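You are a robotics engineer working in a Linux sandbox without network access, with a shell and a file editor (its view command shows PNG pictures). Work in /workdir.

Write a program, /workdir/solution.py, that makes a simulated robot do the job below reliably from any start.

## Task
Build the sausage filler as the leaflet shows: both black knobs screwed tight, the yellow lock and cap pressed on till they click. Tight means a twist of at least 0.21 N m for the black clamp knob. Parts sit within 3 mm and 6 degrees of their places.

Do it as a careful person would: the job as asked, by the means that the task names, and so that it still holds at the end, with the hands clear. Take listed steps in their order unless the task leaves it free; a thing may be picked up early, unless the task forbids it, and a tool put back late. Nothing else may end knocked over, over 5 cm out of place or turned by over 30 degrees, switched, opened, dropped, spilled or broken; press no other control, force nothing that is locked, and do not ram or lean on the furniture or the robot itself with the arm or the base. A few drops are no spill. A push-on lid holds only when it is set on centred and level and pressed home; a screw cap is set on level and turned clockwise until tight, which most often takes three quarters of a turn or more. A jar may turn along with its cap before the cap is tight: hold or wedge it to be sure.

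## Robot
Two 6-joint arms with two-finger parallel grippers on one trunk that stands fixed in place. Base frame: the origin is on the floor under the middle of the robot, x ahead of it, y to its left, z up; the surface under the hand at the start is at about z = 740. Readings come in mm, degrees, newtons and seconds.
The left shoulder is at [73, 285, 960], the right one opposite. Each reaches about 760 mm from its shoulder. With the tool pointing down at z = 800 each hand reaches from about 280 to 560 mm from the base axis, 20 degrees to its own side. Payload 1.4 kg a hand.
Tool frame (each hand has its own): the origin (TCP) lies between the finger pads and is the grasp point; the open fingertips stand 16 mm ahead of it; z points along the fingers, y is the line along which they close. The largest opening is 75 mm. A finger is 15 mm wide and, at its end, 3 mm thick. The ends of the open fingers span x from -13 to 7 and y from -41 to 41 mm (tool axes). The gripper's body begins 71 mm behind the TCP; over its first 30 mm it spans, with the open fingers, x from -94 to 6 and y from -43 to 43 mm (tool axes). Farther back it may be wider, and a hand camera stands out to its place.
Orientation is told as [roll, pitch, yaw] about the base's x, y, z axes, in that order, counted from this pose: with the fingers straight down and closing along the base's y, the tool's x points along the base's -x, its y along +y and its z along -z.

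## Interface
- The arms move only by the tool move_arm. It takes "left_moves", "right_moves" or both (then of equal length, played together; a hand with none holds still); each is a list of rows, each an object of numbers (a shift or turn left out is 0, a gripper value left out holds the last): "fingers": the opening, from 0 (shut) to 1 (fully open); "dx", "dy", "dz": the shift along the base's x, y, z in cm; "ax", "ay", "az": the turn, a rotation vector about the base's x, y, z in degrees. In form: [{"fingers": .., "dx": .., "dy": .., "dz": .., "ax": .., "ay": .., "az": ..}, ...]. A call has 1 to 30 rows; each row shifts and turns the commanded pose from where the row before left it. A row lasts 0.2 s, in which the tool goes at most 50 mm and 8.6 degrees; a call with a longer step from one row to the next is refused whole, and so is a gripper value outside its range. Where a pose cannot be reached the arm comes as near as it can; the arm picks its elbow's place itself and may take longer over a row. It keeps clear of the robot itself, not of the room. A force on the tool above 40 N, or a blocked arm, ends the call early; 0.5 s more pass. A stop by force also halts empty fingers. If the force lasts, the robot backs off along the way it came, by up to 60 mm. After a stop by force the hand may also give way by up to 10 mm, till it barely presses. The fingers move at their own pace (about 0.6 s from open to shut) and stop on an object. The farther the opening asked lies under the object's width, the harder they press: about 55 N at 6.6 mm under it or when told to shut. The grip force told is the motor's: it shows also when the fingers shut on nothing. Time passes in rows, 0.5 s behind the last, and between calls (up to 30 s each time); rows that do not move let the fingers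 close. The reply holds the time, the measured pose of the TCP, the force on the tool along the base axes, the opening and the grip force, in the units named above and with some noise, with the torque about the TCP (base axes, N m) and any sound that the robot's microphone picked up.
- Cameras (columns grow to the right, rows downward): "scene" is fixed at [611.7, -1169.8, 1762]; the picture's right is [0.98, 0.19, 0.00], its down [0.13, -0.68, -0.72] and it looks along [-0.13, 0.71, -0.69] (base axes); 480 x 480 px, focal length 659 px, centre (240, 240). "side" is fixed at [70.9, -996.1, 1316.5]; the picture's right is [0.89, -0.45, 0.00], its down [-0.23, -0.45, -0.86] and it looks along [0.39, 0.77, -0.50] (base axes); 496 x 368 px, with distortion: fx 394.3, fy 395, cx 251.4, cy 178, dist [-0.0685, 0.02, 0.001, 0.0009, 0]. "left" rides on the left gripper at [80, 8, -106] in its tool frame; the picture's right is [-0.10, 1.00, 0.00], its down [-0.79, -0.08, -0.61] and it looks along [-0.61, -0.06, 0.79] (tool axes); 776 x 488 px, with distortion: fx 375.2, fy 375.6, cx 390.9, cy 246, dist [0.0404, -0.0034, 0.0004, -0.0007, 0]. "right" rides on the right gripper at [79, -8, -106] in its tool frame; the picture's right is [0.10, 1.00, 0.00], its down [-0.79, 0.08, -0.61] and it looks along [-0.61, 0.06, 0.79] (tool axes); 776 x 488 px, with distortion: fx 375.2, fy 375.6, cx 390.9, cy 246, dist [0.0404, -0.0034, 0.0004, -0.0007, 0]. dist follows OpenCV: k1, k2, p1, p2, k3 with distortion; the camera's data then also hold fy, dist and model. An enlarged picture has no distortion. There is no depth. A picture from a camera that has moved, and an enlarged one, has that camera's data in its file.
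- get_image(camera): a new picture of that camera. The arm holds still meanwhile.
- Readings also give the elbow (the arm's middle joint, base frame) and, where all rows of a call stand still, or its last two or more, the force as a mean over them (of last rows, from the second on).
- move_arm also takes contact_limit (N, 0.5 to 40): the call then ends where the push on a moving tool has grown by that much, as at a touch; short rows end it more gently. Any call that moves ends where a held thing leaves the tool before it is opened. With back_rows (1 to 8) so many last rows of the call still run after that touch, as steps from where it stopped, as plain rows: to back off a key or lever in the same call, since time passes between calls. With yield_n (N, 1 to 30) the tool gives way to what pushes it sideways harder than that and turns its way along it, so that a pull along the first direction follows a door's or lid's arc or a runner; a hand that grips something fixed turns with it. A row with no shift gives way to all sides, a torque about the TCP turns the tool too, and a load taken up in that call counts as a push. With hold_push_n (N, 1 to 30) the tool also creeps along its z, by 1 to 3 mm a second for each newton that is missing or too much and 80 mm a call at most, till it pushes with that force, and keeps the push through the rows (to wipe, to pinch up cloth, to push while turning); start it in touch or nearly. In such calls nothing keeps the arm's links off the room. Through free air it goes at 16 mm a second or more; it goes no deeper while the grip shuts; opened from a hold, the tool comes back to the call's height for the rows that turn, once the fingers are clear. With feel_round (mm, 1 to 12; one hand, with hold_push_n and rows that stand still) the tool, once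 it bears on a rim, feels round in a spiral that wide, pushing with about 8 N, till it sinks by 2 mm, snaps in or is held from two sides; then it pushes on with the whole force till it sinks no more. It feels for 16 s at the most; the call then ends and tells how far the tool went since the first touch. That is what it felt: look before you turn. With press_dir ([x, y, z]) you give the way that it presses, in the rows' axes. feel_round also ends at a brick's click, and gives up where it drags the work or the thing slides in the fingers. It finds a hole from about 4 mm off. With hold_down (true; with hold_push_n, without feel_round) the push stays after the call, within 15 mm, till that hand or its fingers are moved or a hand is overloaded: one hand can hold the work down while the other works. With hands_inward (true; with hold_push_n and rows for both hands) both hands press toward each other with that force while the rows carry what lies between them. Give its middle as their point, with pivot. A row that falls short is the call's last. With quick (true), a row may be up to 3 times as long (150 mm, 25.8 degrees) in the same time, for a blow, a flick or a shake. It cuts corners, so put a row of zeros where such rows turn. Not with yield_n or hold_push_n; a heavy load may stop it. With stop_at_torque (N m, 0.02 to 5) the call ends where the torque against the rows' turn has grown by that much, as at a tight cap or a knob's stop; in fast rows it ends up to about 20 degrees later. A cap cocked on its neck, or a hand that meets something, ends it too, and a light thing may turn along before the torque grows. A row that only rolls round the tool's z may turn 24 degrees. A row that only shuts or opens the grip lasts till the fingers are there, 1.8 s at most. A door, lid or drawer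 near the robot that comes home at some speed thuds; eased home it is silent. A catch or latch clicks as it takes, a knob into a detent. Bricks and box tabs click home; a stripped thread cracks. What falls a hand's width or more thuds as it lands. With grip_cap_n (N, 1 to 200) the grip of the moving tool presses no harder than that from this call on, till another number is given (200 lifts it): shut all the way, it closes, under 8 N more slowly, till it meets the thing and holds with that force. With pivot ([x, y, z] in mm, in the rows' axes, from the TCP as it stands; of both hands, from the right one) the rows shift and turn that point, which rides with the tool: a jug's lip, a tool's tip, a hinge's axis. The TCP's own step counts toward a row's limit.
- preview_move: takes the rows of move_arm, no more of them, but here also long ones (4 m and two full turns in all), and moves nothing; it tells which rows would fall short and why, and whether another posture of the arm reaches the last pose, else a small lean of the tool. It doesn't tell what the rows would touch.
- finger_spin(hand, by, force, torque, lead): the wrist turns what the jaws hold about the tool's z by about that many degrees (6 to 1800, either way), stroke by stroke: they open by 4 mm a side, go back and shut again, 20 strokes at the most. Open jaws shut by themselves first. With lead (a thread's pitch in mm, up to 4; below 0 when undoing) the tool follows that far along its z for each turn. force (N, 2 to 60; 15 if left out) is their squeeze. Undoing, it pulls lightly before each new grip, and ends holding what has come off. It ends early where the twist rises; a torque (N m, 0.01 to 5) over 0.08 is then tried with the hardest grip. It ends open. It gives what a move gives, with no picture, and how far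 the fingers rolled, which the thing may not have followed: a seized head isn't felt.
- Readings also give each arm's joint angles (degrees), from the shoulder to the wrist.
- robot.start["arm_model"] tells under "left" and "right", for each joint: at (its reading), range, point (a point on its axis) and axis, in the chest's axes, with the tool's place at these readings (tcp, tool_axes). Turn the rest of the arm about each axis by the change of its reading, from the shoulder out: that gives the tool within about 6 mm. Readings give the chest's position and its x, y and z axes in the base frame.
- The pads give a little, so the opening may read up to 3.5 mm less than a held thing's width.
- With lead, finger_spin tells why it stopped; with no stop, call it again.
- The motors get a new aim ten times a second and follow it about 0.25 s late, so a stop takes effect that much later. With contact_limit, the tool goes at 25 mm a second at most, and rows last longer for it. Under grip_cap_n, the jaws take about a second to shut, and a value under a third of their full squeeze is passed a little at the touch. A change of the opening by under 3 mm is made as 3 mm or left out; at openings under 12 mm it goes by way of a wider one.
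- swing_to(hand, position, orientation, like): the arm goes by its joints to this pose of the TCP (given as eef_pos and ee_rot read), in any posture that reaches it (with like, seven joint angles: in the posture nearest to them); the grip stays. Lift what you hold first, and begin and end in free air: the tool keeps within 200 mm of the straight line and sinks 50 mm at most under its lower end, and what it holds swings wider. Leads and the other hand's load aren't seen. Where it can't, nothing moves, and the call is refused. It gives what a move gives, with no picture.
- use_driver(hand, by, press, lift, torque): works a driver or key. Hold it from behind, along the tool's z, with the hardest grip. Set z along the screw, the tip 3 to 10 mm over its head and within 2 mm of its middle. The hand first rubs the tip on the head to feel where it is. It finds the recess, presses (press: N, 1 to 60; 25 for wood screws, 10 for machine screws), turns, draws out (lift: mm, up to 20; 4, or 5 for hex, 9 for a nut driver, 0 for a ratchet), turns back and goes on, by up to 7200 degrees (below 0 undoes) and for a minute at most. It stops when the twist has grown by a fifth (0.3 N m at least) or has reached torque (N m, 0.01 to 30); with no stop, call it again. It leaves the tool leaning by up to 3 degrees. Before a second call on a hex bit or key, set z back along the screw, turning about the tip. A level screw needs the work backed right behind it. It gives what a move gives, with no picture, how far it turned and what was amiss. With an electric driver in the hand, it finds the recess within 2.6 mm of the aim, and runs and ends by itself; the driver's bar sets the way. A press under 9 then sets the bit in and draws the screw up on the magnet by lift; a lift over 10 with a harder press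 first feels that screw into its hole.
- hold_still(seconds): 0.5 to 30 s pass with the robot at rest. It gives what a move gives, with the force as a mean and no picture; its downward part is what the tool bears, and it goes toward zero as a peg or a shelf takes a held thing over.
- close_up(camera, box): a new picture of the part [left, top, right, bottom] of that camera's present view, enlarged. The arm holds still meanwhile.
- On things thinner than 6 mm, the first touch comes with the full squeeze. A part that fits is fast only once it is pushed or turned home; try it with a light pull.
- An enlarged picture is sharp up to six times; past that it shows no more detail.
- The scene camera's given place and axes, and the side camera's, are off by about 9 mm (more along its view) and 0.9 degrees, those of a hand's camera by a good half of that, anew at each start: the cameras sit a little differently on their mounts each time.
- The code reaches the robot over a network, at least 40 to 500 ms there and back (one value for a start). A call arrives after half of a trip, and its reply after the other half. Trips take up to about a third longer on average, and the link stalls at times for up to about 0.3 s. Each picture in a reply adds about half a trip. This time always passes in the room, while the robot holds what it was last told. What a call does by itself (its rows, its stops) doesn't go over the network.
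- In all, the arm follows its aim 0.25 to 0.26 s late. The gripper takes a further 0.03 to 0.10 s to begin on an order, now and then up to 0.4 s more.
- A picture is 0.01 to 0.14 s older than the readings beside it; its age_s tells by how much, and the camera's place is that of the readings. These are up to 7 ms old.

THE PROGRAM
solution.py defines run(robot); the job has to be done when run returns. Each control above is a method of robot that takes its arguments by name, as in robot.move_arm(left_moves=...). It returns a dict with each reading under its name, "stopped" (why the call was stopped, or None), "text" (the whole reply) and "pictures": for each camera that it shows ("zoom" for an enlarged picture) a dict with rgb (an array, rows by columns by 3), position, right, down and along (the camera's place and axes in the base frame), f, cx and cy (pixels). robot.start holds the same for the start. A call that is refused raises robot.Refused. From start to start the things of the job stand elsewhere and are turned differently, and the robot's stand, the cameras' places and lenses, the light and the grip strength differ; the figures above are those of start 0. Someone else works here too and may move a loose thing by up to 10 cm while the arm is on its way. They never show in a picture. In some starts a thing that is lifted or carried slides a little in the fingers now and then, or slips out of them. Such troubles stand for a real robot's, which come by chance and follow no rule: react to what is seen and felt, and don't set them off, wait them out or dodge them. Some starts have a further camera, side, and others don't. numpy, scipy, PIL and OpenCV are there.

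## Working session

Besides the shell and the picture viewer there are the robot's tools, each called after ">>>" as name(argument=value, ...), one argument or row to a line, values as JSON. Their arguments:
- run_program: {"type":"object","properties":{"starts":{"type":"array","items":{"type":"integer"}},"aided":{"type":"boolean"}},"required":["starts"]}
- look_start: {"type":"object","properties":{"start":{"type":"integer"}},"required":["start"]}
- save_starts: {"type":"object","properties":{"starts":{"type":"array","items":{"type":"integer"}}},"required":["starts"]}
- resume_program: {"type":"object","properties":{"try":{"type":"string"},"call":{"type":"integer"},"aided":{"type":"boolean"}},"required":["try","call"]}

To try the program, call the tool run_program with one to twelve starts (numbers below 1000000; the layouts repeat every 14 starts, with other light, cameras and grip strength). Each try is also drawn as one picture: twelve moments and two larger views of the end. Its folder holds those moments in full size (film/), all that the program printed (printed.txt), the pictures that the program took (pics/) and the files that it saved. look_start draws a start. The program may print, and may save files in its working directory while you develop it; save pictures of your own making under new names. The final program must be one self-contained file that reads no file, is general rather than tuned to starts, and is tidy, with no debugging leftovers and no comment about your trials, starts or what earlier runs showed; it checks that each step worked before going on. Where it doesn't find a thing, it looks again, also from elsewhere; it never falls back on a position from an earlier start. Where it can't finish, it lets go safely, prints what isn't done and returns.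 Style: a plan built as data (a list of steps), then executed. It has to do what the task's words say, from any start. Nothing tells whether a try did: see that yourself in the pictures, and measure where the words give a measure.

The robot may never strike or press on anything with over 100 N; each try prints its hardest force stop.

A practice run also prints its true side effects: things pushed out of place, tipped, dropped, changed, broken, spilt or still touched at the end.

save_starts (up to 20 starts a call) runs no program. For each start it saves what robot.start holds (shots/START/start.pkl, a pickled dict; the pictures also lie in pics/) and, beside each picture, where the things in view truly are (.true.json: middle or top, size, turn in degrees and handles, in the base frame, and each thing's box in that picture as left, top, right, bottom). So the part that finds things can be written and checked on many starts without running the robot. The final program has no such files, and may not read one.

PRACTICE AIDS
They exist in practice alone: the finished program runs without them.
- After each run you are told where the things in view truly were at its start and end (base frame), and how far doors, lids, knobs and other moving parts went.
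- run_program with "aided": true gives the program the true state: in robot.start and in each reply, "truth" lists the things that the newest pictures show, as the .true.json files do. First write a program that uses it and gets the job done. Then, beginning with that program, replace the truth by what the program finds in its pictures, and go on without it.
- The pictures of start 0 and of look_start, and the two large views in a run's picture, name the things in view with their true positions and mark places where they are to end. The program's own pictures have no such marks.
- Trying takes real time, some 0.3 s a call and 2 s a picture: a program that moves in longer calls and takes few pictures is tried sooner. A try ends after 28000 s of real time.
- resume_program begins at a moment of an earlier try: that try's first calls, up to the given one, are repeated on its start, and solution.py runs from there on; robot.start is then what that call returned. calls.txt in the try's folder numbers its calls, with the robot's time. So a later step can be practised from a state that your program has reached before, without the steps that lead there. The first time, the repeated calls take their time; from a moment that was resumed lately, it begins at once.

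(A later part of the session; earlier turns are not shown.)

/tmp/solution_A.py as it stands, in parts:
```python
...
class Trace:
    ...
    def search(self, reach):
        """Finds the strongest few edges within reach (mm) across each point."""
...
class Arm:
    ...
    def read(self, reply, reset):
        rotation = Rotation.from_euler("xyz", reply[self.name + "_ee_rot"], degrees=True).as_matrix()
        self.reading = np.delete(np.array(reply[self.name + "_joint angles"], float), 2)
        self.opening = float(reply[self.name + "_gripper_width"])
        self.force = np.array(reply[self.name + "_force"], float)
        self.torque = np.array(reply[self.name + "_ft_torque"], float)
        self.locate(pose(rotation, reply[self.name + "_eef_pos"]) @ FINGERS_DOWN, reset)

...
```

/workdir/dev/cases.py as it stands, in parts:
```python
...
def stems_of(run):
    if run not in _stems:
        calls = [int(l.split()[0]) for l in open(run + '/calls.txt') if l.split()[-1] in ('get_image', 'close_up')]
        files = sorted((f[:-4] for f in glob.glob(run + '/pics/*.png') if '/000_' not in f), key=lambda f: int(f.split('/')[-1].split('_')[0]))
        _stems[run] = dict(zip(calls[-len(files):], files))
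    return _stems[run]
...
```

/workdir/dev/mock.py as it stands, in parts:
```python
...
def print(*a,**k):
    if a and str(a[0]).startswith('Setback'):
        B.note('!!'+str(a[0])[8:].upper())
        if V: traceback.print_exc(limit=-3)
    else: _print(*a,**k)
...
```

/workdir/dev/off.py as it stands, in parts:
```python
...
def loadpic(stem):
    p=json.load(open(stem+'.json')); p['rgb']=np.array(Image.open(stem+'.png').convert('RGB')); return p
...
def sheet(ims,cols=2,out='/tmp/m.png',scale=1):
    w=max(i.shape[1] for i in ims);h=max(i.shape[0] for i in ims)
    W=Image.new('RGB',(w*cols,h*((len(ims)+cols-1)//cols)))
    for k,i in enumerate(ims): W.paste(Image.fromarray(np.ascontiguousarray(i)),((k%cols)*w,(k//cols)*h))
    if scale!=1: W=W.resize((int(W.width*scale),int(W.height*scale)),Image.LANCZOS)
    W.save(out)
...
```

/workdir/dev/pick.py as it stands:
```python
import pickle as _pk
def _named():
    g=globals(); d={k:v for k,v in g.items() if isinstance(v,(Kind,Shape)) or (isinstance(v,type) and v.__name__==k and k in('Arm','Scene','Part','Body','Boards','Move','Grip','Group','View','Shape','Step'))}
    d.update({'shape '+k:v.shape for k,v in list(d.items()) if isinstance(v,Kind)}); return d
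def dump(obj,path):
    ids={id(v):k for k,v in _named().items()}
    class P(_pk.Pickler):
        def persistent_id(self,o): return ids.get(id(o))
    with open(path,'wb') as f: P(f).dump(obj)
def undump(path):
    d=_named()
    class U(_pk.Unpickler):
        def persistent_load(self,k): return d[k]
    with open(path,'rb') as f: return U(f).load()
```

View /workdir/runs/049_start76/film.png

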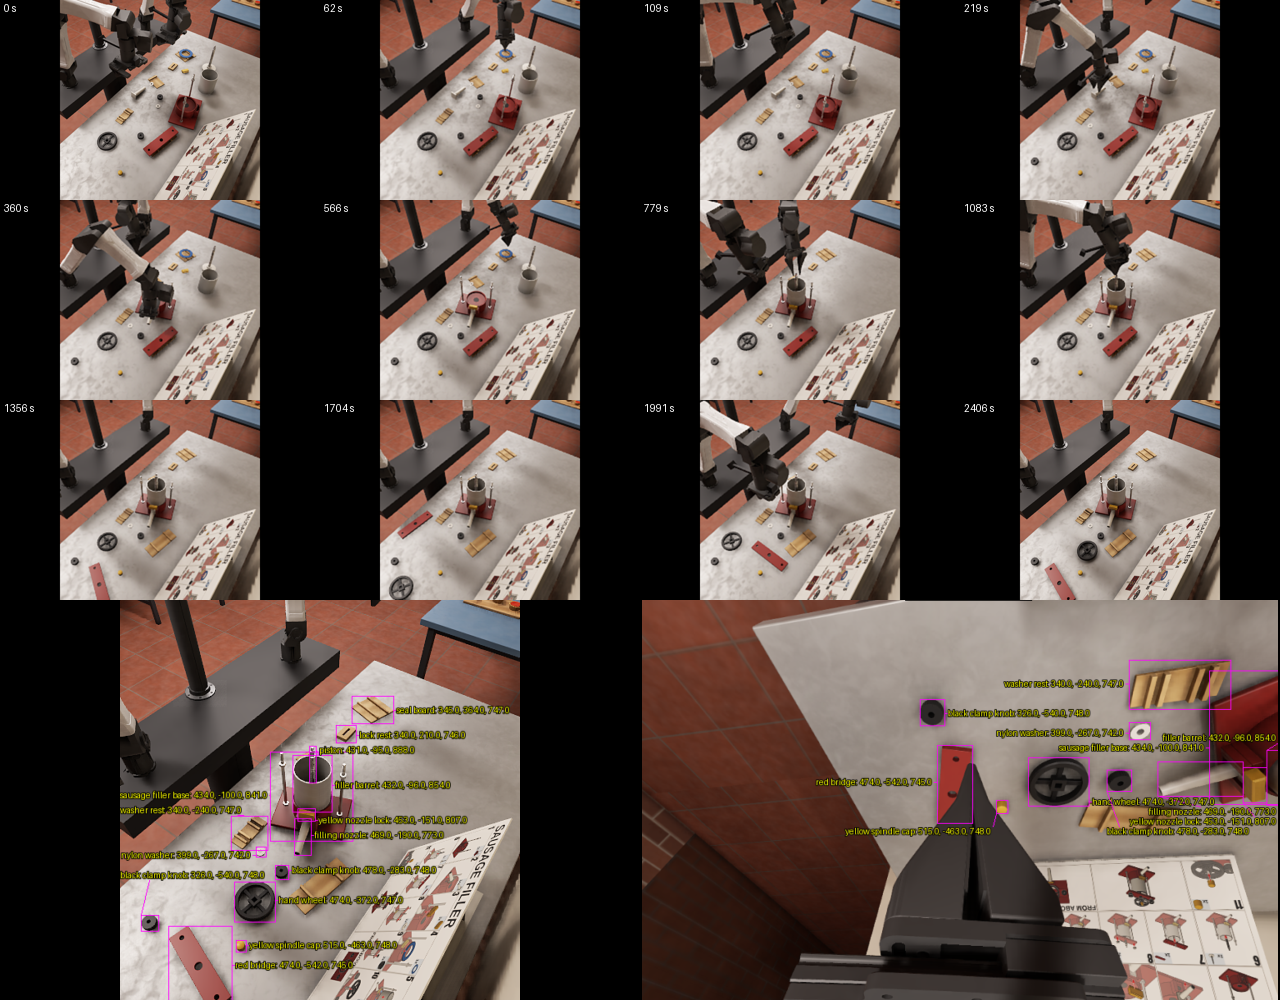

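```bash
cd /workdir && awk '$2>760 && $2<1100 {printf "%s:%s:%s ", $1,int($2),substr($4,1,5)}' runs/049_start76/calls.txt; echo; cat src/d_vision.py | sed -n 1,175p
```

```text
382:760:move_ 383:762:move_ 384:765:move_ 385:767:move_ 386:769:move_ 387:771:move_ 388:773:move_ 389:774:move_ 390:775:move_ 391:778:move_ 392:779:get_i 393:779:close 394:780:close 395:780:close 396:783:get_i 397:783:close 398:784:close 399:784:close 400:789:move_ 401:790:move_ 402:793:move_ 403:794:move_ 404:796:move_ 405:799:move_ 406:800:swing 407:806:move_ 408:807:swing 409:808:move_ 410:812:move_ 411:812:get_i 412:812:get_i 413:817:move_ 414:817:get_i 415:818:get_i 416:820:move_ 417:821:get_i 418:821:get_i 419:825:move_ 420:825:get_i 421:825:get_i 422:829:move_ 423:829:get_i 424:829:get_i 425:832:move_ 426:832:get_i 427:832:get_i 428:838:move_ 429:838:get_i 430:838:get_i 431:841:move_ 432:872:move_ 433:877:move_ 434:878:swing 435:885:move_ 436:886:swing 437:886:get_i 438:886:close 439:886:close 440:886:close 441:890:get_i 442:897:move_ 443:898:swing 444:902:move_ 445:903:swing 446:904:move_ 447:908:move_ 448:908:get_i 449:908:get_i 450:913:move_ 451:913:get_i 452:913:get_i 453:916:move_ 454:916:get_i 455:917:get_i 456:921:move_ 457:921:get_i 458:921:get_i 459:925:move_ 460:925:get_i 461:925:get_i 462:928:move_ 463:928:get_i 464:928:get_i 465:933:move_ 466:934:get_i 467:934:get_i 468:938:move_ 469:969:move_ 470:974:move_ 471:975:swing 472:975:close 473:977:move_ 474:978:close 475:980:move_ 476:981:move_ 477:984:move_ 478:986:move_ 479:987:move_ 480:989:move_ 481:992:move_ 482:997:move_ 483:998:swing 484:1001:move_ 485:1001:get_i 486:1002:get_i 487:1007:move_ 488:1007:get_i 489:1007:get_i 490:1010:move_ 491:1010:get_i 492:1011:get_i 493:1014:move_ 494:1015:get_i 495:1015:get_i 496:1019:move_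 497:1019:get_i 498:1019:get_i 499:1022:move_ 500:1022:get_i 501:1022:get_i 502:1027:move_ 503:1027:get_i 504:1028:get_i 505:1031:move_ 506:1062:move_ 507:1067:move_ 508:1068:swing 509:1073:move_ 510:1073:swing 511:1074:get_i 512:1074:close 513:1074:close 514:1074:close 515:1078:get_i 516:1083:move_ 517:1084:swing 518:1088:move_ 519:1089:swing 520:1090:move_ 521:1094:move_ 522:1094:get_i 523:1094:get_i 524:1099:move_ 525:1099:get_i 
# ---------------------------------------------------------------- pictures and model fitting

def camera_pose(picture):
    axes = np.array([picture["right"], picture["down"], picture["along"]], float).T
    u, _, vt = np.linalg.svd(axes)
    return pose(u @ vt, picture["position"])


class View:
    """One picture without distortion, and the camera that took it."""

    def __init__(self, picture, camera):
        self.camera = camera
        self.focal = np.array([picture["f"], picture.get("fy", picture["f"])], float)
        self.centre = np.array([picture["cx"], picture["cy"]], float) - 0.5
        rgb = np.ascontiguousarray(picture["rgb"], np.uint8)
        self.size = np.array(rgb.shape[1::-1])
        self.clear = np.ones(rgb.shape[:2], bool)
        if picture.get("dist") is not None:
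            maps = cv2.initUndistortRectifyMap(self.lens, np.array(picture["dist"], float), None, self.lens,
                                               rgb.shape[1::-1], cv2.CV_32FC1)
            rgb = cv2.remap(rgb, *maps, cv2.INTER_LINEAR, borderMode=cv2.BORDER_REPLICATE)
            self.clear = cv2.remap(self.clear.astype(np.uint8), *maps, cv2.INTER_NEAREST) > 0
        self.tone = cv2.GaussianBlur(np.log(rgb.astype(np.float32) + 25), (0, 0), 0.8)
        few = self.tone[::8, ::8].reshape(-1, 3)
        plain = (np.ptp(few, axis=1) < 0.4) & (few.mean(1) > 4.55)
        self.grey = np.median(few[plain], 0) if plain.sum() > 50 else np.full(3, 5.0, np.float32)

    @property
    def lens(self):
        return np.array([[self.focal[0], 0, self.centre[0]], [0, self.focal[1], self.centre[1]], [0, 0, 1]])

    def screen(self, bodies):
        """Marks the pixels that these bodies, the camera's own hand, take up."""
        pixels = np.stack(np.meshgrid(*(np.arange(1.5, n, 4) for n in self.size)), -1)
        far = self.eye + 400 * self.rays(pixels.reshape(-1, 2))
        hidden = np.any([body.hides(self.eye, far) for body in bodies], 0).reshape(pixels.shape[:2])
        hidden = cv2.dilate(hidden.astype(np.uint8), np.ones((3, 3)))
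        self.clear &= cv2.resize(hidden, self.clear.shape[::-1], interpolation=cv2.INTER_NEAREST) == 0

    @property
    def eye(self):
        return self.camera.at[:3, 3]

    def project(self, points):
        """Pixels and depths of points."""
        local = carry(inverse(self.camera.at), points)
        depth = np.maximum(local[..., 2], 1e-3)
        return local[..., :2] / depth[..., None] * self.focal + self.centre, depth

    def rays(self, pixels):
        flat = (np.asarray(pixels, float) - self.centre) / self.focal
        return np.concatenate([flat, np.ones_like(flat[..., :1])], -1) @ self.camera.at[:3, :3].T

    def covers(self, pixels, border=3):
        inside = ((pixels >= border) & (pixels <= self.size - 1 - border)).all(-1)
        cells = np.where(inside[..., None], pixels, 0).astype(int)
        return inside & self.clear[cells[..., 1], cells[..., 0]]

    def sees(self, points, bodies=()):
        pixels, depth = self.project(points)
        seen = self.covers(pixels) & (depth > 20)
        for body in bodies:
            if seen.any() and self.looks_past(body, points[seen]):
                seen[seen] = ~body.hides(self.eye, points[seen])
        return seen

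    def looks_past(self, body, points):
        rays, offset = points - self.eye, body.middle - self.eye
        t = np.clip(rays @ offset / (rays ** 2).sum(1), 0, 1)
        return (np.linalg.norm(t[:, None] * rays - offset, axis=1) < body.shape.reach).any()


def sample(image, pixels):
    pixels = pixels.astype(np.float32)
    return cv2.remap(image, pixels[..., 0], pixels[..., 1], cv2.INTER_LINEAR, borderMode=cv2.BORDER_REPLICATE)


class Trace:
    """The edges of one body that one view shows, and the picture's edges near them."""

    def __init__(self, view, body, bodies):
        self.view, self.body = view, body
        contours = body.shape.contours(carry(inverse(body.at), view.eye))
        self.total = len(contours)
        self.contours = contours[view.sees(carry(body.at, contours[:, :3]), bodies)]

    def project(self):
        """Points in space, their pixels and depths, and the edges' normals in the picture."""
        points = carry(self.body.at, self.contours[:, :3])
        pixels, depth = self.view.project(points)
        along = self.view.project(points + 0.1 * self.contours[:, 3:6] @ self.body.at[:3, :3].T)[0] - pixels
        along /= np.linalg.norm(along, axis=1, keepdims=True) + 1e-9
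        return points, pixels, depth, np.c_[-along[:, 1], along[:, 0]]

    def search(self, reach):
        """Finds the strongest few edges within reach (mm) across each point."""
        _, pixels, depth, normals = self.project()
        self.scale = self.view.focal[0] / depth
        span = int(np.clip(reach * np.median(self.scale), 2, 60)) + 2
        strip = pixels[:, None] + np.arange(-span, span + 1)[None, :, None] * normals[:, None]
        beside = normals[:, None, ::-1] * (1.5, -1.5)
        tone = sum(sample(self.view.tone, strip + k * beside) for k in (-1, 0, 1)) / 3
        slope = np.linalg.norm(tone[:, 2:] - tone[:, :-2], axis=2) / 2
        slope *= self.view.covers(strip[:, 1:-1], 2)
        before, here, after = slope[:, :-2], slope[:, 1:-1], slope[:, 2:]
        peaks = np.where((here > before) & (here >= after) & (here > 0.012), here, 0)
        best = np.argsort(-peaks, axis=1)[:, :4]
        before, here, after, self.strength = (np.take_along_axis(a, best, 1) for a in (before, here, after, peaks))
        offset = best - span + 2 + 0.5 * (after - before) / np.maximum(2 * here - before - after, 1e-6)
        self.found = pixels[:, None] + offset[..., None] * normals[:, None]

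    def misfit(self, width):
        """For each point: its miss (mm), the miss's rate with a shift of the point, and its weight."""
        points, pixels, depth, normals = self.project()
        miss = ((self.found - pixels[:, None]) * normals[:, None]).sum(2) / self.scale[:, None]
        width = np.maximum(width, 0.8 / self.scale)[:, None]
        merit = np.minimum(self.strength, 0.15) ** 0.7 * np.exp(-0.5 * (miss / width) ** 2)
        best = merit.argmax(1)[:, None]
        miss, strength = (np.take_along_axis(a, best, 1)[:, 0] for a in (miss, self.strength))
        weight = np.minimum(strength / 0.04, 1) * np.maximum(1 - (miss / (2.5 * width[:, 0])) ** 2, 0) ** 2
        flat = (pixels - self.view.centre) / self.view.focal
        rate = np.c_[normals, -(normals * flat).sum(1)] @ self.view.camera.at[:3, :3].T
        return points, miss, rate, weight


def fit(views, bodies, others=(), reaches=(3, 1.5, 0.7)):
    """Moves the bodies and cameras that have slack till the bodies' edges lie on the pictures'.

    Gives for each body the share of its edges in view that were found, and how many those are.
    """
    free = [b for b in dict.fromkeys([*bodies, *(v.camera for v in views)]) if b.slack is not None]
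    starts = [b.at for b in free]
    stiffness = np.concatenate([1 / np.array(b.slack, float) ** 2 for b in free] or [np.zeros(0)])
    traces = []
    for reach in reaches:
        traces = [Trace(view, body, (*bodies, *others)) for view in views for body in bodies]
        traces = [trace for trace in traces if len(trace.contours) > 3]
        for trace in traces:
            trace.search(reach)
        for width in (0.6 * reach, 0.4 * reach, 0.3 * reach) if free else ():
            lhs = np.diag(stiffness)
            rhs = stiffness * np.concatenate([between(b.at, start) for b, start in zip(free, starts)])
            for trace in traces:
                points, miss, rate, weight = trace.misfit(width)
                rows = np.zeros((len(miss), 6 * len(free)))
                for mover, sign in ((trace.body, 1), (trace.view.camera, -1)):
                    if mover in free:
                        k = 6 * free.index(mover)
                        rows[:, k:k + 6] = sign * np.c_[rate, np.radians(np.cross(points - mover.at[:3, 3], rate))]
                weight *= 30 / (30 + len(miss)) / ((0.4 * width) ** 2 + (0.7 / trace.scale) ** 2 + 0.15 ** 2)
                lhs += rows.T @ (weight[:, None] * rows)
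                rhs += rows.T @ (weight * miss)
            for body, step in zip(free, np.linalg.solve(lhs, rhs).reshape(-1, 6)):
                body.at = nudged(body.at, step)
    support = []
    for body in bodies:
        found = [trace.misfit(0.3)[3] for trace in traces if trace.body is body]
        say = sum(len(some) / (len(some) + 60) for some in found)
        support.append((sum(some.sum() / (len(some) + 60) for some in found) / max(say, 1e-6), sum(map(len, found))))
    return support


def slide(view, body, others, reach, step=None):
    """The shifts across the line of sight that best lay the body's edges on the picture's, best first."""
    trace = Trace(view, body, (body, *others))
    if len(trace.contours) < 8:
        return [np.zeros(3)]
    _, pixels, depth, normals = trace.project()
    scale = view.focal[0] / np.median(depth)
    step = step or max(reach / 16, 1 / scale)
    soft = cv2.GaussianBlur(view.tone, (0, 0), max(0.5 * step * scale, 0.5))
    slopes = np.dstack([cv2.Sobel(soft, -1, 1, 0), cv2.Sobel(soft, -1, 0, 1)]) * np.float32(step * scale / 8)
    ticks = np.arange(-int(reach / step), int(reach / step) + 1) * step
    grid = np.stack(np.meshgrid(ticks, ticks), -1)
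```

```bash
cd /workdir && export OMP_NUM_THREADS=1 OPENBLAS_NUM_THREADS=1 && rm -f /tmp/m.png && python3 -c "
exec(open('/workdir/dev/cases.py').read())
s=stems_of('/workdir/runs/049_start76')
ims=[loadpic(s[c])['rgb'][::-1,::-1] for c in (392,393,394,395,437,438,440,441)]
sheet(ims,2,scale=.8)
"
```

```text
(no output)
```

View /tmp/m.png

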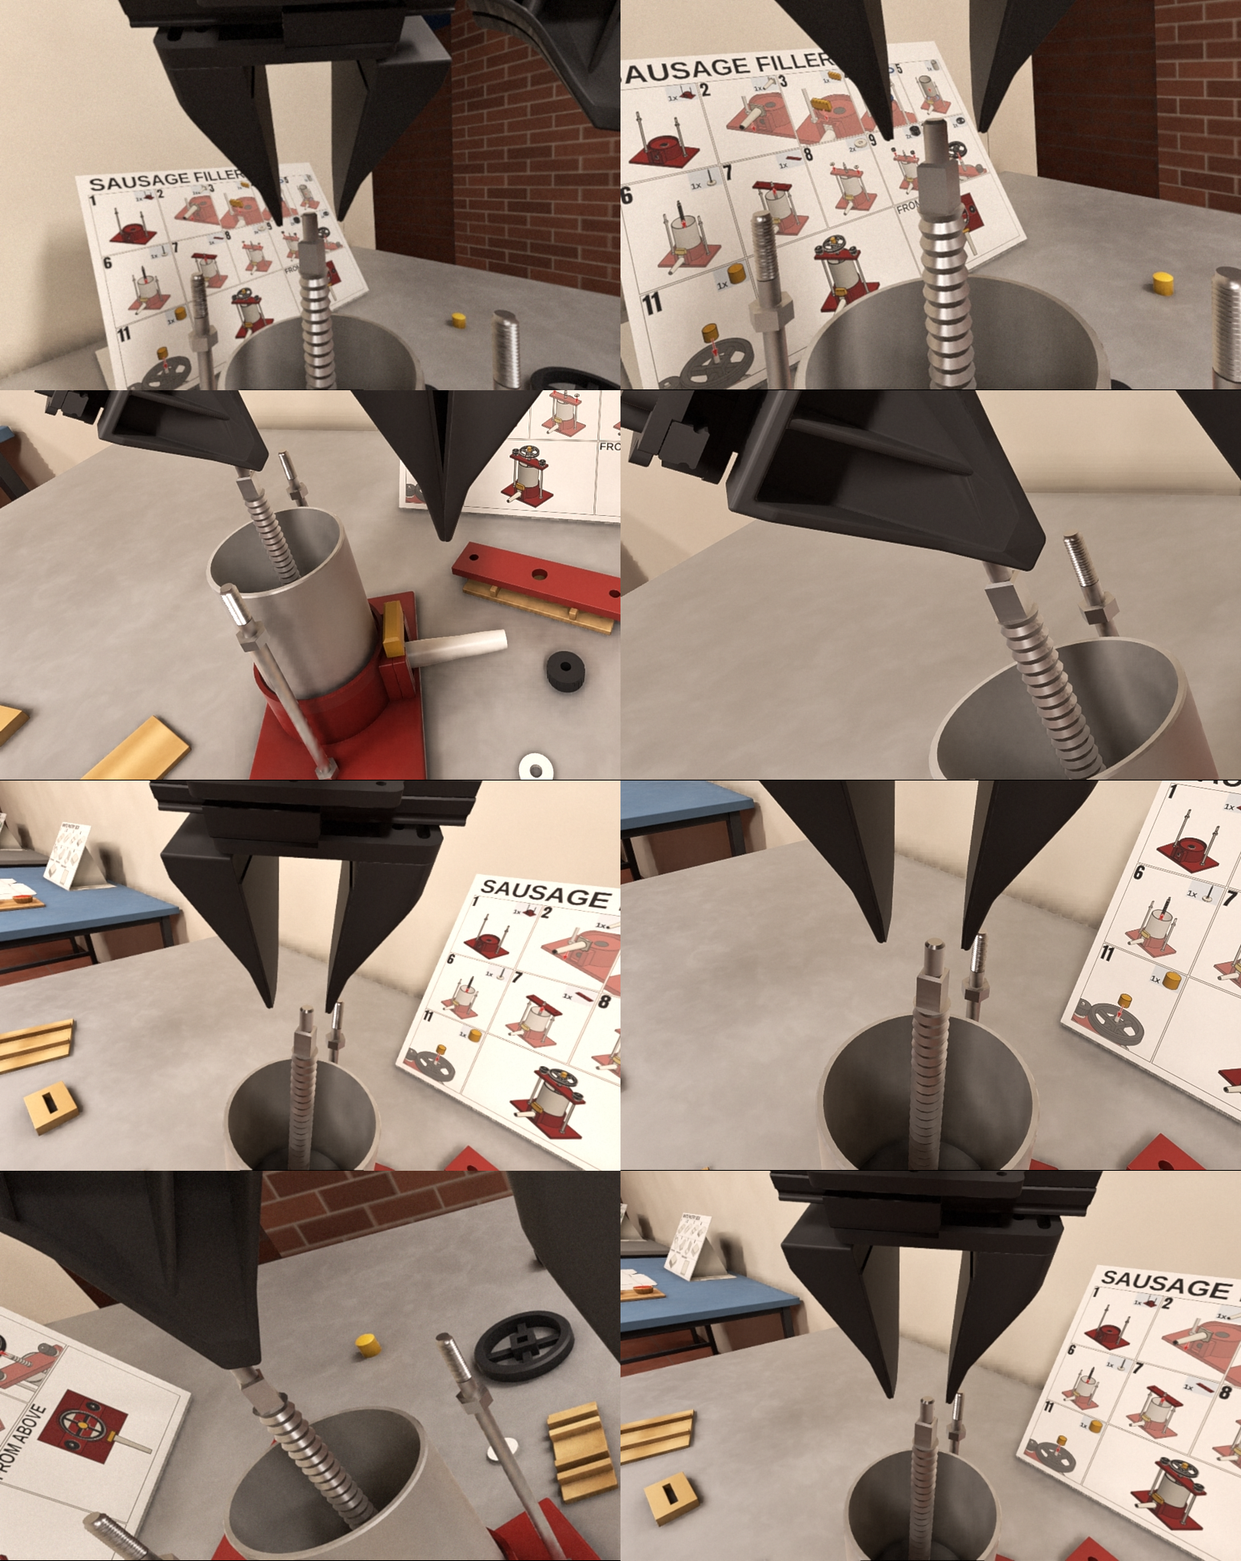

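```bash
cd /workdir && awk '$2>1600 && $4=="close_up" {printf "%s:%s ", $1,int($2)}' runs/049_start81/calls.txt | cut -c1-1500; echo; sed -n 175,242p src/d_vision.py; cat src/b_shapes.py | sed -n 95,173p
```

```text
753:1626 754:1628 755:1628 757:1633 758:1634 759:1634 790:1715 792:1718 798:1728 805:1743 834:1809 836:1812 840:1819 847:1832 905:1967 906:1968 907:1968 909:1973 910:1973 911:1974 942:2054 944:2056 949:2065 956:2079 985:2148 987:2151 992:2159 999:2172 1057:2309 1058:2309 1059:2310 1061:2315 1062:2315 1063:2316 1094:2400 1096:2402 1101:2410 1108:2425 1137:2492 1139:2495 1143:2502 1150:2515 1179:2581 1181:2584 1188:2595 1195:2610 1199:2615 1201:2618 1208:2630 1212:2641 1216:2649 1217:2650 1218:2650 1223:2658 1224:2659 1225:2659 1236:2682 1237:2683 1238:2684 1245:2698 1250:2704 1251:2706 1252:2706 1259:2719 1264:2725 1265:2727 1266:2727 1272:2739 1277:2745 1278:2747 1279:2747 1285:2759 1298:2792 1327:2852 1329:2855 1337:2870 1340:2879 1344:2887 1345:2889 1346:2889 1353:2900 1354:2902 1355:2902 1367:2922 1368:2924 1369:2924 1376:2938 1381:2944 1382:2946 1383:2946 1389:2957 1394:2964 1395:2965 1396:2966 1402:2977 1407:2983 1408:2985 1409:2985 1415:2997 1428:3032 1457:3094 1459:3097 1466:3109 1469:3118 1473:3127 1474:3129 1475:3130 1479:3136 1480:3138 1481:3138 1493:3159 1494:3161 1495:3161 1501:3174 1506:3180 1507:3182 1508:3183 1514:3195 1519:3201 1520:3203 1521:3203 1528:3217 1533:3224 1534:3226 1535:3226 1541:3237 1554:3271 

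    grid = np.stack(np.meshgrid(ticks, ticks), -1)
    every = slice(None, None, len(pixels) // 200 + 1)
    spots = pixels[every] + grid.reshape(-1, 1, 2) * scale
    normals = normals[every].astype(np.float32)
    across, down = sample(slopes[..., :3], spots), sample(slopes[..., 3:], spots)
    right = np.linalg.norm(across * normals[:, :1] + down * normals[:, 1:], axis=2)
    wrong = np.linalg.norm(down * normals[:, :1] - across * normals[:, 1:], axis=2)
    score = (np.sqrt(np.clip(right - wrong, 0, 0.25)) * view.covers(spots)).mean(1).reshape(grid.shape[:2])
    score = score.astype(np.float32)
    peaks = np.argwhere(score == cv2.dilate(score, np.ones((3, 3))))
    peaks = sorted(peaks.tolist(), key=lambda at: -score[at[0], at[1]])[:4]
    return [view.camera.at[:3, :2] @ grid[row, column] for row, column in peaks]



def hue_mask(view, hue):
    """Which pixels have that colour, with the table's grey taken as neutral."""
    red, green, blue = cv2.split(np.log((np.exp(view.tone) - 17) / (np.exp(view.grey) - 17)))
    warm, mellow = red - green, green - blue
    tint = np.maximum(np.abs(warm), np.abs(mellow))
    tests = {"red": lambda: (warm > 0.75) & (warm > 3 * mellow),
             "blue": lambda: warm + mellow < -0.4,
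             "yellow": lambda: mellow - 1.2 * warm > 0.32,
             "wood": lambda: (mellow > 0.18) & (warm > 0.25 * mellow) & (warm < 0.9 * mellow),
             "black": lambda: (tint < 0.25) & (green < -0.65),
             "white": lambda: (tint < 0.2) & (green > -0.6),
             "grey": lambda: (tint < 0.15) & (green > -0.9)}
    return view.clear & tests[hue]()


def from_above(view, image, level, corner, size, step):
    """A picture laid flat on a level: columns run along x, rows along y."""
    ground = np.array([[step, 0, corner[0]], [0, step, corner[1]], [0, 0, level], [0, 0, 1]], float)
    return cv2.warpPerspective(image, view.lens @ inverse(view.camera.at)[:3] @ ground, tuple(size),
                               flags=cv2.INTER_LINEAR | cv2.WARP_INVERSE_MAP)


def scan(view, shape, mask, stances, spot, reach, step):
    """Slides a shape, in each of its stances, over the table round a spot. Gives (score, pose) of the best fits."""
    level = np.median(carry(stances[0], shape.contours(np.array([0, 0, 1e3]))[:, :3])[:, 2])
    half, rim = int(reach / step), int(1.5 * shape.reach / step) + 4
    ground = (level, np.subtract(spot, (half + rim) * step), (2 * (half + rim) + 1,) * 2, step)
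    mask = from_above(view, mask, *ground)
    if mask.sum() * step ** 2 < 60:
        return []
    tone = cv2.GaussianBlur(from_above(view, view.tone, *ground), (0, 0), 0.6)
    across, down = cv2.Sobel(tone, -1, 1, 0) / 8, cv2.Sobel(tone, -1, 0, 1) / 8
    field = np.dstack([(across ** 2 - down ** 2).sum(2), 2 * (across * down).sum(2)])
    inside = cv2.erode(from_above(view, view.clear.astype(np.uint8), *ground), np.ones((5, 5)))
    field *= (cv2.dilate(mask, np.ones((3, 3))) * inside / (np.linalg.norm(field, axis=2) + 0.03 ** 2))[..., None]
    field = cv2.GaussianBlur(field, (0, 0), 0.7)
    found = []
    for stance in stances:
        at = shift(*spot) @ stance
        eye = carry(inverse(at), view.eye)
        contours = shape.contours(eye)
        contours = contours[~shape.hides(eye, contours[:, :3])]
        points = carry(at, np.stack([contours[:, :3], contours[:, :3] + 0.1 * contours[:, 3:6]]))
        flat = view.eye + (points - view.eye) * ((level - view.eye[2]) / (points[..., 2:] - view.eye[2]))
        angle = 2 * np.arctan2(*(flat[1] - flat[0]).T[1::-1])
        cells = np.rint((flat[0, :, :2] - spot) / step).astype(int) + rim
        keep = ((cells >= 0) & (cells <= 2 * rim)).all(1)
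        stencil = np.zeros((2 * rim + 1, 2 * rim + 1, 2), np.float32)
        np.add.at(stencil, (cells[keep, 1], cells[keep, 0]), -np.c_[np.cos(angle), np.sin(angle)][keep])
        score = cv2.matchTemplate(field, stencil, cv2.TM_CCORR) / max(keep.sum(), 20)
        for row, column in np.argwhere((score == cv2.dilate(score, np.ones((9, 9)))) & (score > 0.12)):
            found.append((float(score[row, column]), shift((column - half) * step, (row - half) * step) @ at))
    return sorted(found, key=lambda item: -item[0])


class Shape:
    """Solids, sharp edges and round walls (x, y, bottom, top, lower radius, upper radius)."""

    def __init__(self, solids, edges=(), walls=()):
        self.solids, self.walls = solids, walls
        self.edges = np.vstack(edges) if len(edges) else np.zeros((0, 9))
        self.low = np.min([s.low for s in solids], 0)
        self.high = np.max([s.high for s in solids], 0)
        self.middle, self.reach = (self.low + self.high) / 2, norm(self.high - self.low) / 2

    def skin(self):
        points = np.vstack([s.skin() for s in self.solids])
        return np.random.default_rng(0).permutation(points[self.distance(points) > -0.5])

    def distance(self, points):
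        return np.min([s.distance(points) for s in self.solids], 0)

    def hides(self, eye, points):
        return np.any([s.hides(eye, points) for s in self.solids], 0)

    def contours(self, eye):
        """The sharp edges and the outlines of the round walls as seen from the eye."""
        found = [self.edges[((eye - self.edges[:, :3]) * self.edges[:, 6:]).sum(1) >= 0]]
        for x, y, bottom, top, lower, upper in self.walls:
            away = eye[:2] - (x, y)
            slope = (upper - lower) / (top - bottom)
            ratio = (lower + slope * (eye[2] - bottom)) / max(norm(away), 1e-6)
            if abs(ratio) < 0.95:
                for a in np.arctan2(away[1], away[0]) + np.arccos(ratio) * np.array([1, -1]):
                    c, s = np.cos(a), np.sin(a)
                    found.append(line((x + lower * c, y + lower * s, bottom), (x + upper * c, y + upper * s, top)))
        return np.vstack(found)


class Body:
    """A shape or a camera at a pose; slack is how far (mm, degrees) a fit may move it."""

    def __init__(self, shape, at, slack=None):
        self.shape, self.at, self.slack = shape, at, slack

    def distance(self, points):
        return self.shape.distance(carry(inverse(self.at), points))

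    def gaps(self, points, far=75.0):
        """The distances of points, as far as they are not plainly greater than that."""
        gaps = np.full(len(points), far + 15)
        corners = carry(self.at, list(itertools.product(*zip(self.shape.low, self.shape.high))))
        near = np.flatnonzero(np.abs(points[:, 0] - corners[:, 0].mean()) < np.ptp(corners[:, 0]) / 2 + far)
        near = near[((points[near] > corners.min(0) - far) & (points[near] < corners.max(0) + far)).all(1)]
        if len(near):
            gaps[near] = self.distance(points[near])
        return gaps

    def hides(self, eye, points):
        back = inverse(self.at)
        return self.shape.hides(carry(back, eye), carry(back, points))

    @property
    def middle(self):
        return carry(self.at, self.shape.middle)

    @property
    def skin(self):
        return carry(self.at, self.shape.skin)


class Group(Shape):
    """Bodies that move as one shape."""

    def __init__(self, members):
        self.solids = members
        self.middle, self.reach = members[0].middle, members[0].shape.reach + 50

    def contours(self, eye):
        found = [(body.shape.contours(carry(inverse(body.at), eye)), body.at) for body in self.solids]
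        return np.vstack([np.c_[carry(at, edges[:, :3]), edges[:, 3:6] @ at[:3, :3].T] for edges, at in found])
```

```bash
cd /workdir && export OMP_NUM_THREADS=1 OPENBLAS_NUM_THREADS=1 && rm -f /tmp/m.png && python3 -c "
exec(open('/workdir/dev/cases.py').read())
s=stems_of('/workdir/runs/049_start81')
ims=[loadpic(s[c])['rgb'][::-1,::-1] for c in (790,792,798,1179,1181,1188,1199,1201,1217,1218,1237,1251)]
ims=[np.clip(255*(i/255.)**0.6,0,255).astype(np.uint8) for i in ims]
sheet(ims,3,scale=.58)
"
```

```text
(no output)
```

View /tmp/m.png

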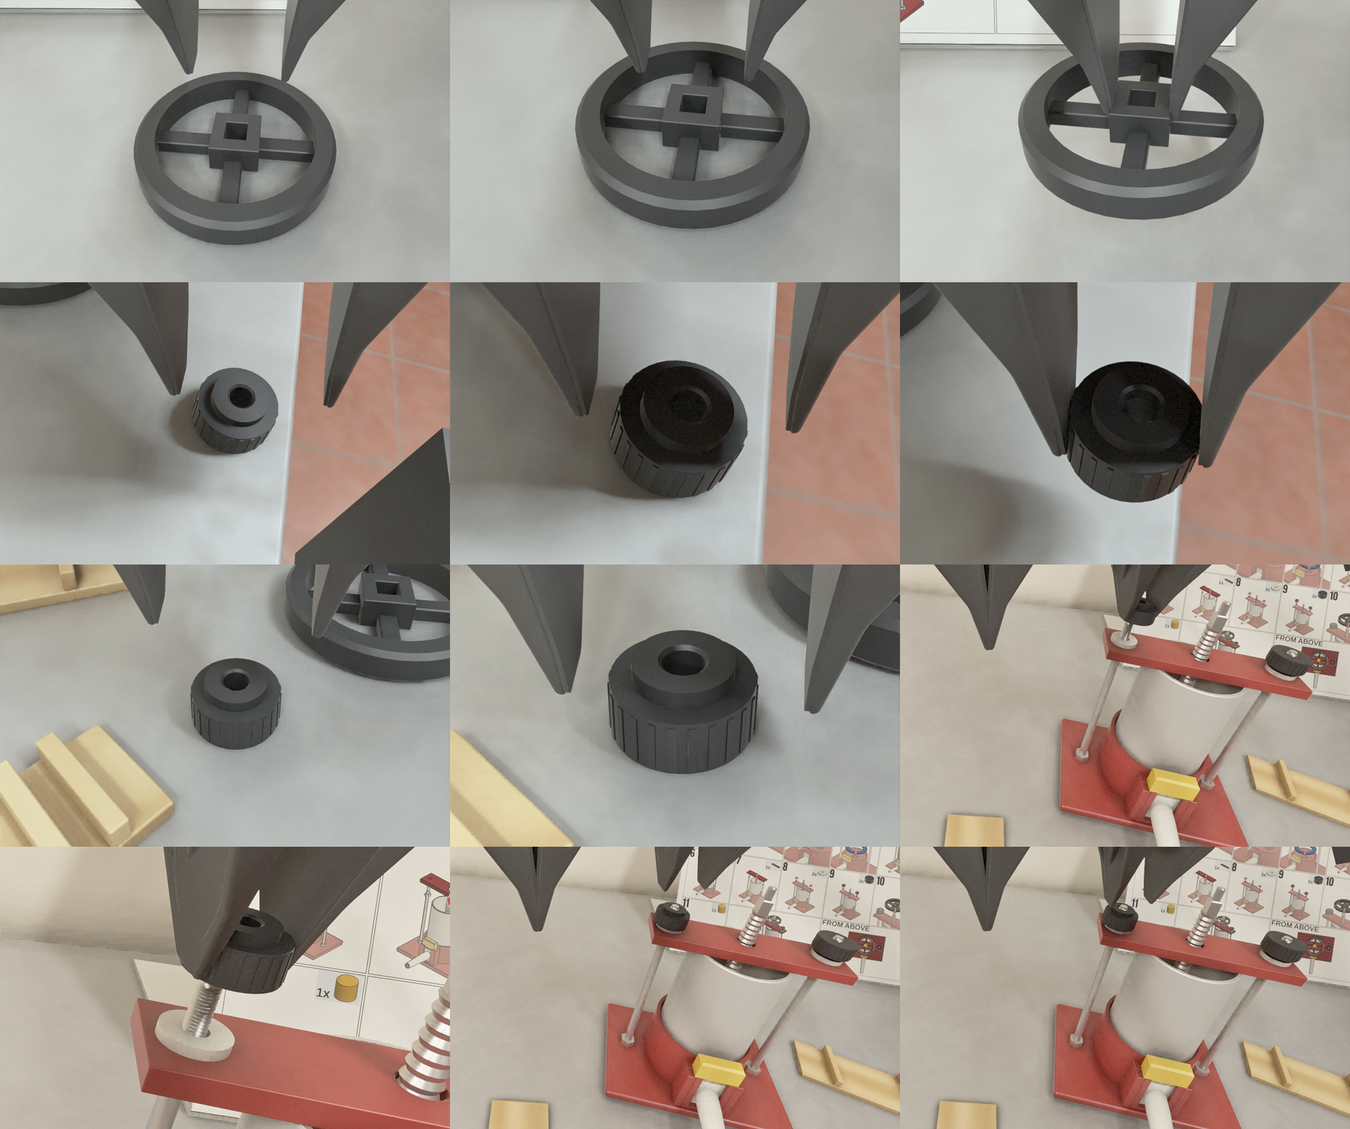

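```bash
cd /workdir && export OMP_NUM_THREADS=1 OPENBLAS_NUM_THREADS=1 && cat dev/traces.py | head -60; grep -h -B1 "=inspect" runs/04[5-8]*/log.txt | grep "compare" | awk '{k=$5; if ($5=="yellow"||$5=="blue"||$5=="red"||$5=="black"||$5=="hand") k=$5 $6; print k, $0}' | head -3 | cut -c1-300
```

```text
for n in ('do','survey','fetch','park','lay_down','insert','fit_part','press','tighten','place_base','back_out'): trace(n)
trace('drive', lambda s, arm, *a: state(arm), True)
trace('glide', moved, True)
trace('settle', moved, True)
trace('take', lambda s, part, move: 'opening %.1f' % move.arm.opening)
trace('sight', lambda s, arm, part, *a: shown('sight') + ' ' + tell(s, part), True)
trace('sight_held', lambda s, arm, *a: shown('held') + ' open %.1f ' % arm.opening + tell(s, arm.held).split(' on base')[0] + ' tilt %.1f' % lean(arm.held.at), True)
def shown4(tag):
    views, bodies, others, r = LAST['fit']
    ims = [cv2.resize(drawn_on(v, bodies, others), (776, 488)) for v in views]; ims += [ims[0] * 0] * (4 - len(ims))
    cv2.imwrite('ov/%04d_%s.jpg' % (SPY[0].n, tag), np.vstack([np.hstack(ims[:2]), np.hstack(ims[2:])]))
    return 'sup ' + ' '.join('%.2f/%d' % x for x in r)
trace('compare', lambda s, arm, part, *a: shown4('cmp') + ' ' + rel(s, part), True)
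trace('let_go', None, True)
trace('engage', lambda s, arm, seat, *a: 'offset %s' % s.offset(arm.held, seat))
trace('lower', lambda s, arm, seat, *a: 'offset %s' % s.offset(arm.held, seat))
trace('sight_work', lambda s, arm, *a: shown('work') + ' ' + base_err(s), True)
trace('wring', lambda s, arm, *a: 'Tz %.2f' % arm.torque[2], True)
trace('pull', lambda s, *a: base_err(s))
trace('overlook', lambda s, *a: base_err(s), True)
def scene_report(s, *a):
    S = s.scene
    return base_err(s) + ' at %s yaw %.0f lacks %s' % (S.base.at[:2, 3], bearing(S.base.at[:, 0]), [k.name for k in KINDS if S.lacks(k)])
trace('look_round', scene_report)
trace('watch', lambda s, *a: brief(s.watcher), True)
_follow = Rig.follow
def follow(self, paths, pace=35.0, *a, **k):
    r = _follow(self, paths, pace, *a, **k)
    for arm, p in paths.items():
        if pace == 2 and len(p) == 2: log('dip', 'miss', between(arm.tool, arm.tools(p[-1])), 'dq', (arm.joints - p[0]).round(2).tolist(), 'F', arm.force.round())
    return r
Rig.follow = follow
trace('sidle', lambda s, arm, seat, *a: 'offset %s' % s.offset(arm.held, seat))
trace('stir', lambda s, arm, seat: 'offset %s F %s' % (s.offset(arm.held, seat), arm.force.round()), True)
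trace('nudge'); trace('square_up')
trace('sight_square', lambda s, arm, part: shown('square') + ' yaw %.1f true %s' % (bearing(part.at[:, 0]) % 90, true_of('piston')['yaw'] % 90), True)
def hue_report(s, arm, part, *a):
    out = []
    for v in LAST['fit'][0]:
        mask = hue_mask(v, part.kind.hue); skin = part.skin[:300]; others = [*arm.hand(), *s.scene.bodies()]
        px = v.project(skin[v.sees(skin, others)])[0].astype(int)
        out.append('%.2f/%d' % (mask[px[:, 1], px[:, 0]].mean() if len(px) else 0, len(px)))
    return 'hue ' + ' '.join(out)
trace('inspect', hue_report, True)
for n in ('clear_bench', 'left_at_work', 'bring', 'uncover', 'grasp'): trace(n)

# ---- cases for offline work
OLDLOG = globals().get('OLDLOG')
def nums(s): return np.array(re.findall(r'-?\d+\.?\d*', s), float)
def truth_of(self, name, part):
    if OLDLOG is None:
        b = true_base(); t = part is not None and true_of(NAMES[part.kind.name], part.middle)
        return dict(base=b if b is not None and len(b) else None, abs=np.array(t['centre']) if t else None, tilt=t.get('tilt') if t else None, yaw=t['yaw'] if t else None)
    l = [l for l in OLDLOG.get(SPY[0].n, []) if re.match(r'\s*\d+\s+[\d.]+\s+=?%s ' % name, l) and ('->' in l or 'base err' in l)]
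    out = dict(base=None, abs=None, tilt=None, yaw=None)
    if not l: return out
    l = l[-1]; m = re.search(r'base (?:err )?\[([^\]]*)\]', l)
    if m and name != 'sight':
        e = nums(m[1]); e = e[[0, 1, 2, 5]] if len(e) == 6 else e; at = self.scene.base.at
        out['base'] = shift(*(at[:3, 3] - e[:3])) @ turn('z', bearing(at[:, 0]) - e[3])
```

```bash
cd /workdir && export OMP_NUM_THREADS=1 OPENBLAS_NUM_THREADS=1 && python3 - <<'E'
import glob,re,collections
R=collections.defaultdict(list); H=collections.defaultdict(list)
for f in sorted(glob.glob('runs/04[5-8]*/log.txt')):
    L=open(f).read().split('\n')
    for i,l in enumerate(L):
        m=re.match(r'\s*\d+\s+[\d.]+\s+inspect \w+ (.*?) \. -> (\w+) hue (.*)',l)
        if m:
            c=re.search(r'-> (\w+) sup ([\d.]+)/(\d+) ([\d.]+)/(\d+)',L[i-1])
            if c: R[m[1]].append((float(c[2]),float(c[4]),int(c[5]),m[2]))
            H[m[1]].append(m[3])
import numpy as np
for k,v in R.items():
    w=np.array([x[0] for x in v]);p=np.array([x[1] for x in v])
    print(k,len(v),'fail',sum(x[3]=='False' for x in v),'work',np.sort(w)[:5],np.median(w),'part',np.sort(p)[:6],np.median(p),'n',np.median([x[2] for x in v]))
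    print('   hue',sorted(float(h.split()[0].split('/')[0]) for h in H[k])[:8])
E
```

```text
nozzle 24 fail 0 work [0.58 0.59 0.61 0.64 0.7 ] 0.81 part [0.49 0.62 0.68 0.72 0.73 0.73] 0.775 n 335.0
   hue [0.66, 0.7, 0.7, 0.72, 0.74, 0.74, 0.74, 0.76]
yellow lock 24 fail 0 work [0.73 0.76 0.77 0.77 0.78] 0.81 part [0.6  0.78 0.8  0.82 0.82 0.83] 0.85 n 322.0
   hue [0.0, 0.16, 0.48, 0.49, 0.54, 0.55, 0.55, 0.56]
blue ring 31 fail 0 work [0.72 0.75 0.76 0.76 0.76] 0.78 part [0.55 0.57 0.58 0.59 0.6  0.6 ] 0.81 n 606.0
   hue [0.72, 0.74, 0.75, 0.76, 0.76, 0.77, 0.78, 0.78]
barrel 24 fail 0 work [0.48 0.51 0.53 0.54 0.54] 0.67 part [0.45 0.5  0.72 0.74 0.78 0.79] 0.87 n 443.0
   hue [0.61, 0.63, 0.64, 0.64, 0.65, 0.66, 0.69, 0.73]
piston 27 fail 2 work [0.55 0.56 0.56 0.57 0.58] 0.74 part [0.17 0.25 0.4  0.44 0.45 0.46] 0.55 n 335.0
   hue [0.31, 0.31, 0.35, 0.36, 0.37, 0.38, 0.39, 0.42]
red bridge 31 fail 0 work [0.49 0.5  0.53 0.55 0.56] 0.71 part [0.75 0.78 0.79 0.79 0.79 0.8 ] 0.82 n 465.0
   hue [0.11, 0.15, 0.19, 0.23, 0.27, 0.27, 0.27, 0.29]
washer 47 fail 2 work [0.51 0.52 0.53 0.57 0.58] 0.72 part [0.36 0.4  0.53 0.66 0.88 0.88] 0.91 n 336.0
   hue [0.0, 0.0, 0.0, 0.06, 0.15, 0.63, 0.66, 0.68]
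black knob 41 fail 1 work [0.58 0.64 0.65 0.66 0.67] 0.72 part [0.26 0.56 0.61 0.82 0.87 0.87] 0.89 n 482.0
   hue [0.0, 0.67, 0.72, 0.73, 0.75, 0.75, 0.75, 0.76]
hand wheel 21 fail 0 work [0.66 0.66 0.68 0.68 0.68] 0.71 part [0.51 0.52 0.54 0.54 0.57 0.58] 0.68 n 997.0
   hue [0.72, 0.73, 0.73, 0.75, 0.77, 0.77, 0.78, 0.78]
yellow cap 19 fail 0 work [0.68 0.68 0.69 0.7  0.7 ] 0.73 part [0.63 0.87 0.9  0.9  0.91 0.91] 0.93 n 264.0
   hue [0.7, 0.7, 0.74, 0.79, 0.79, 0.79, 0.79, 0.81]
```

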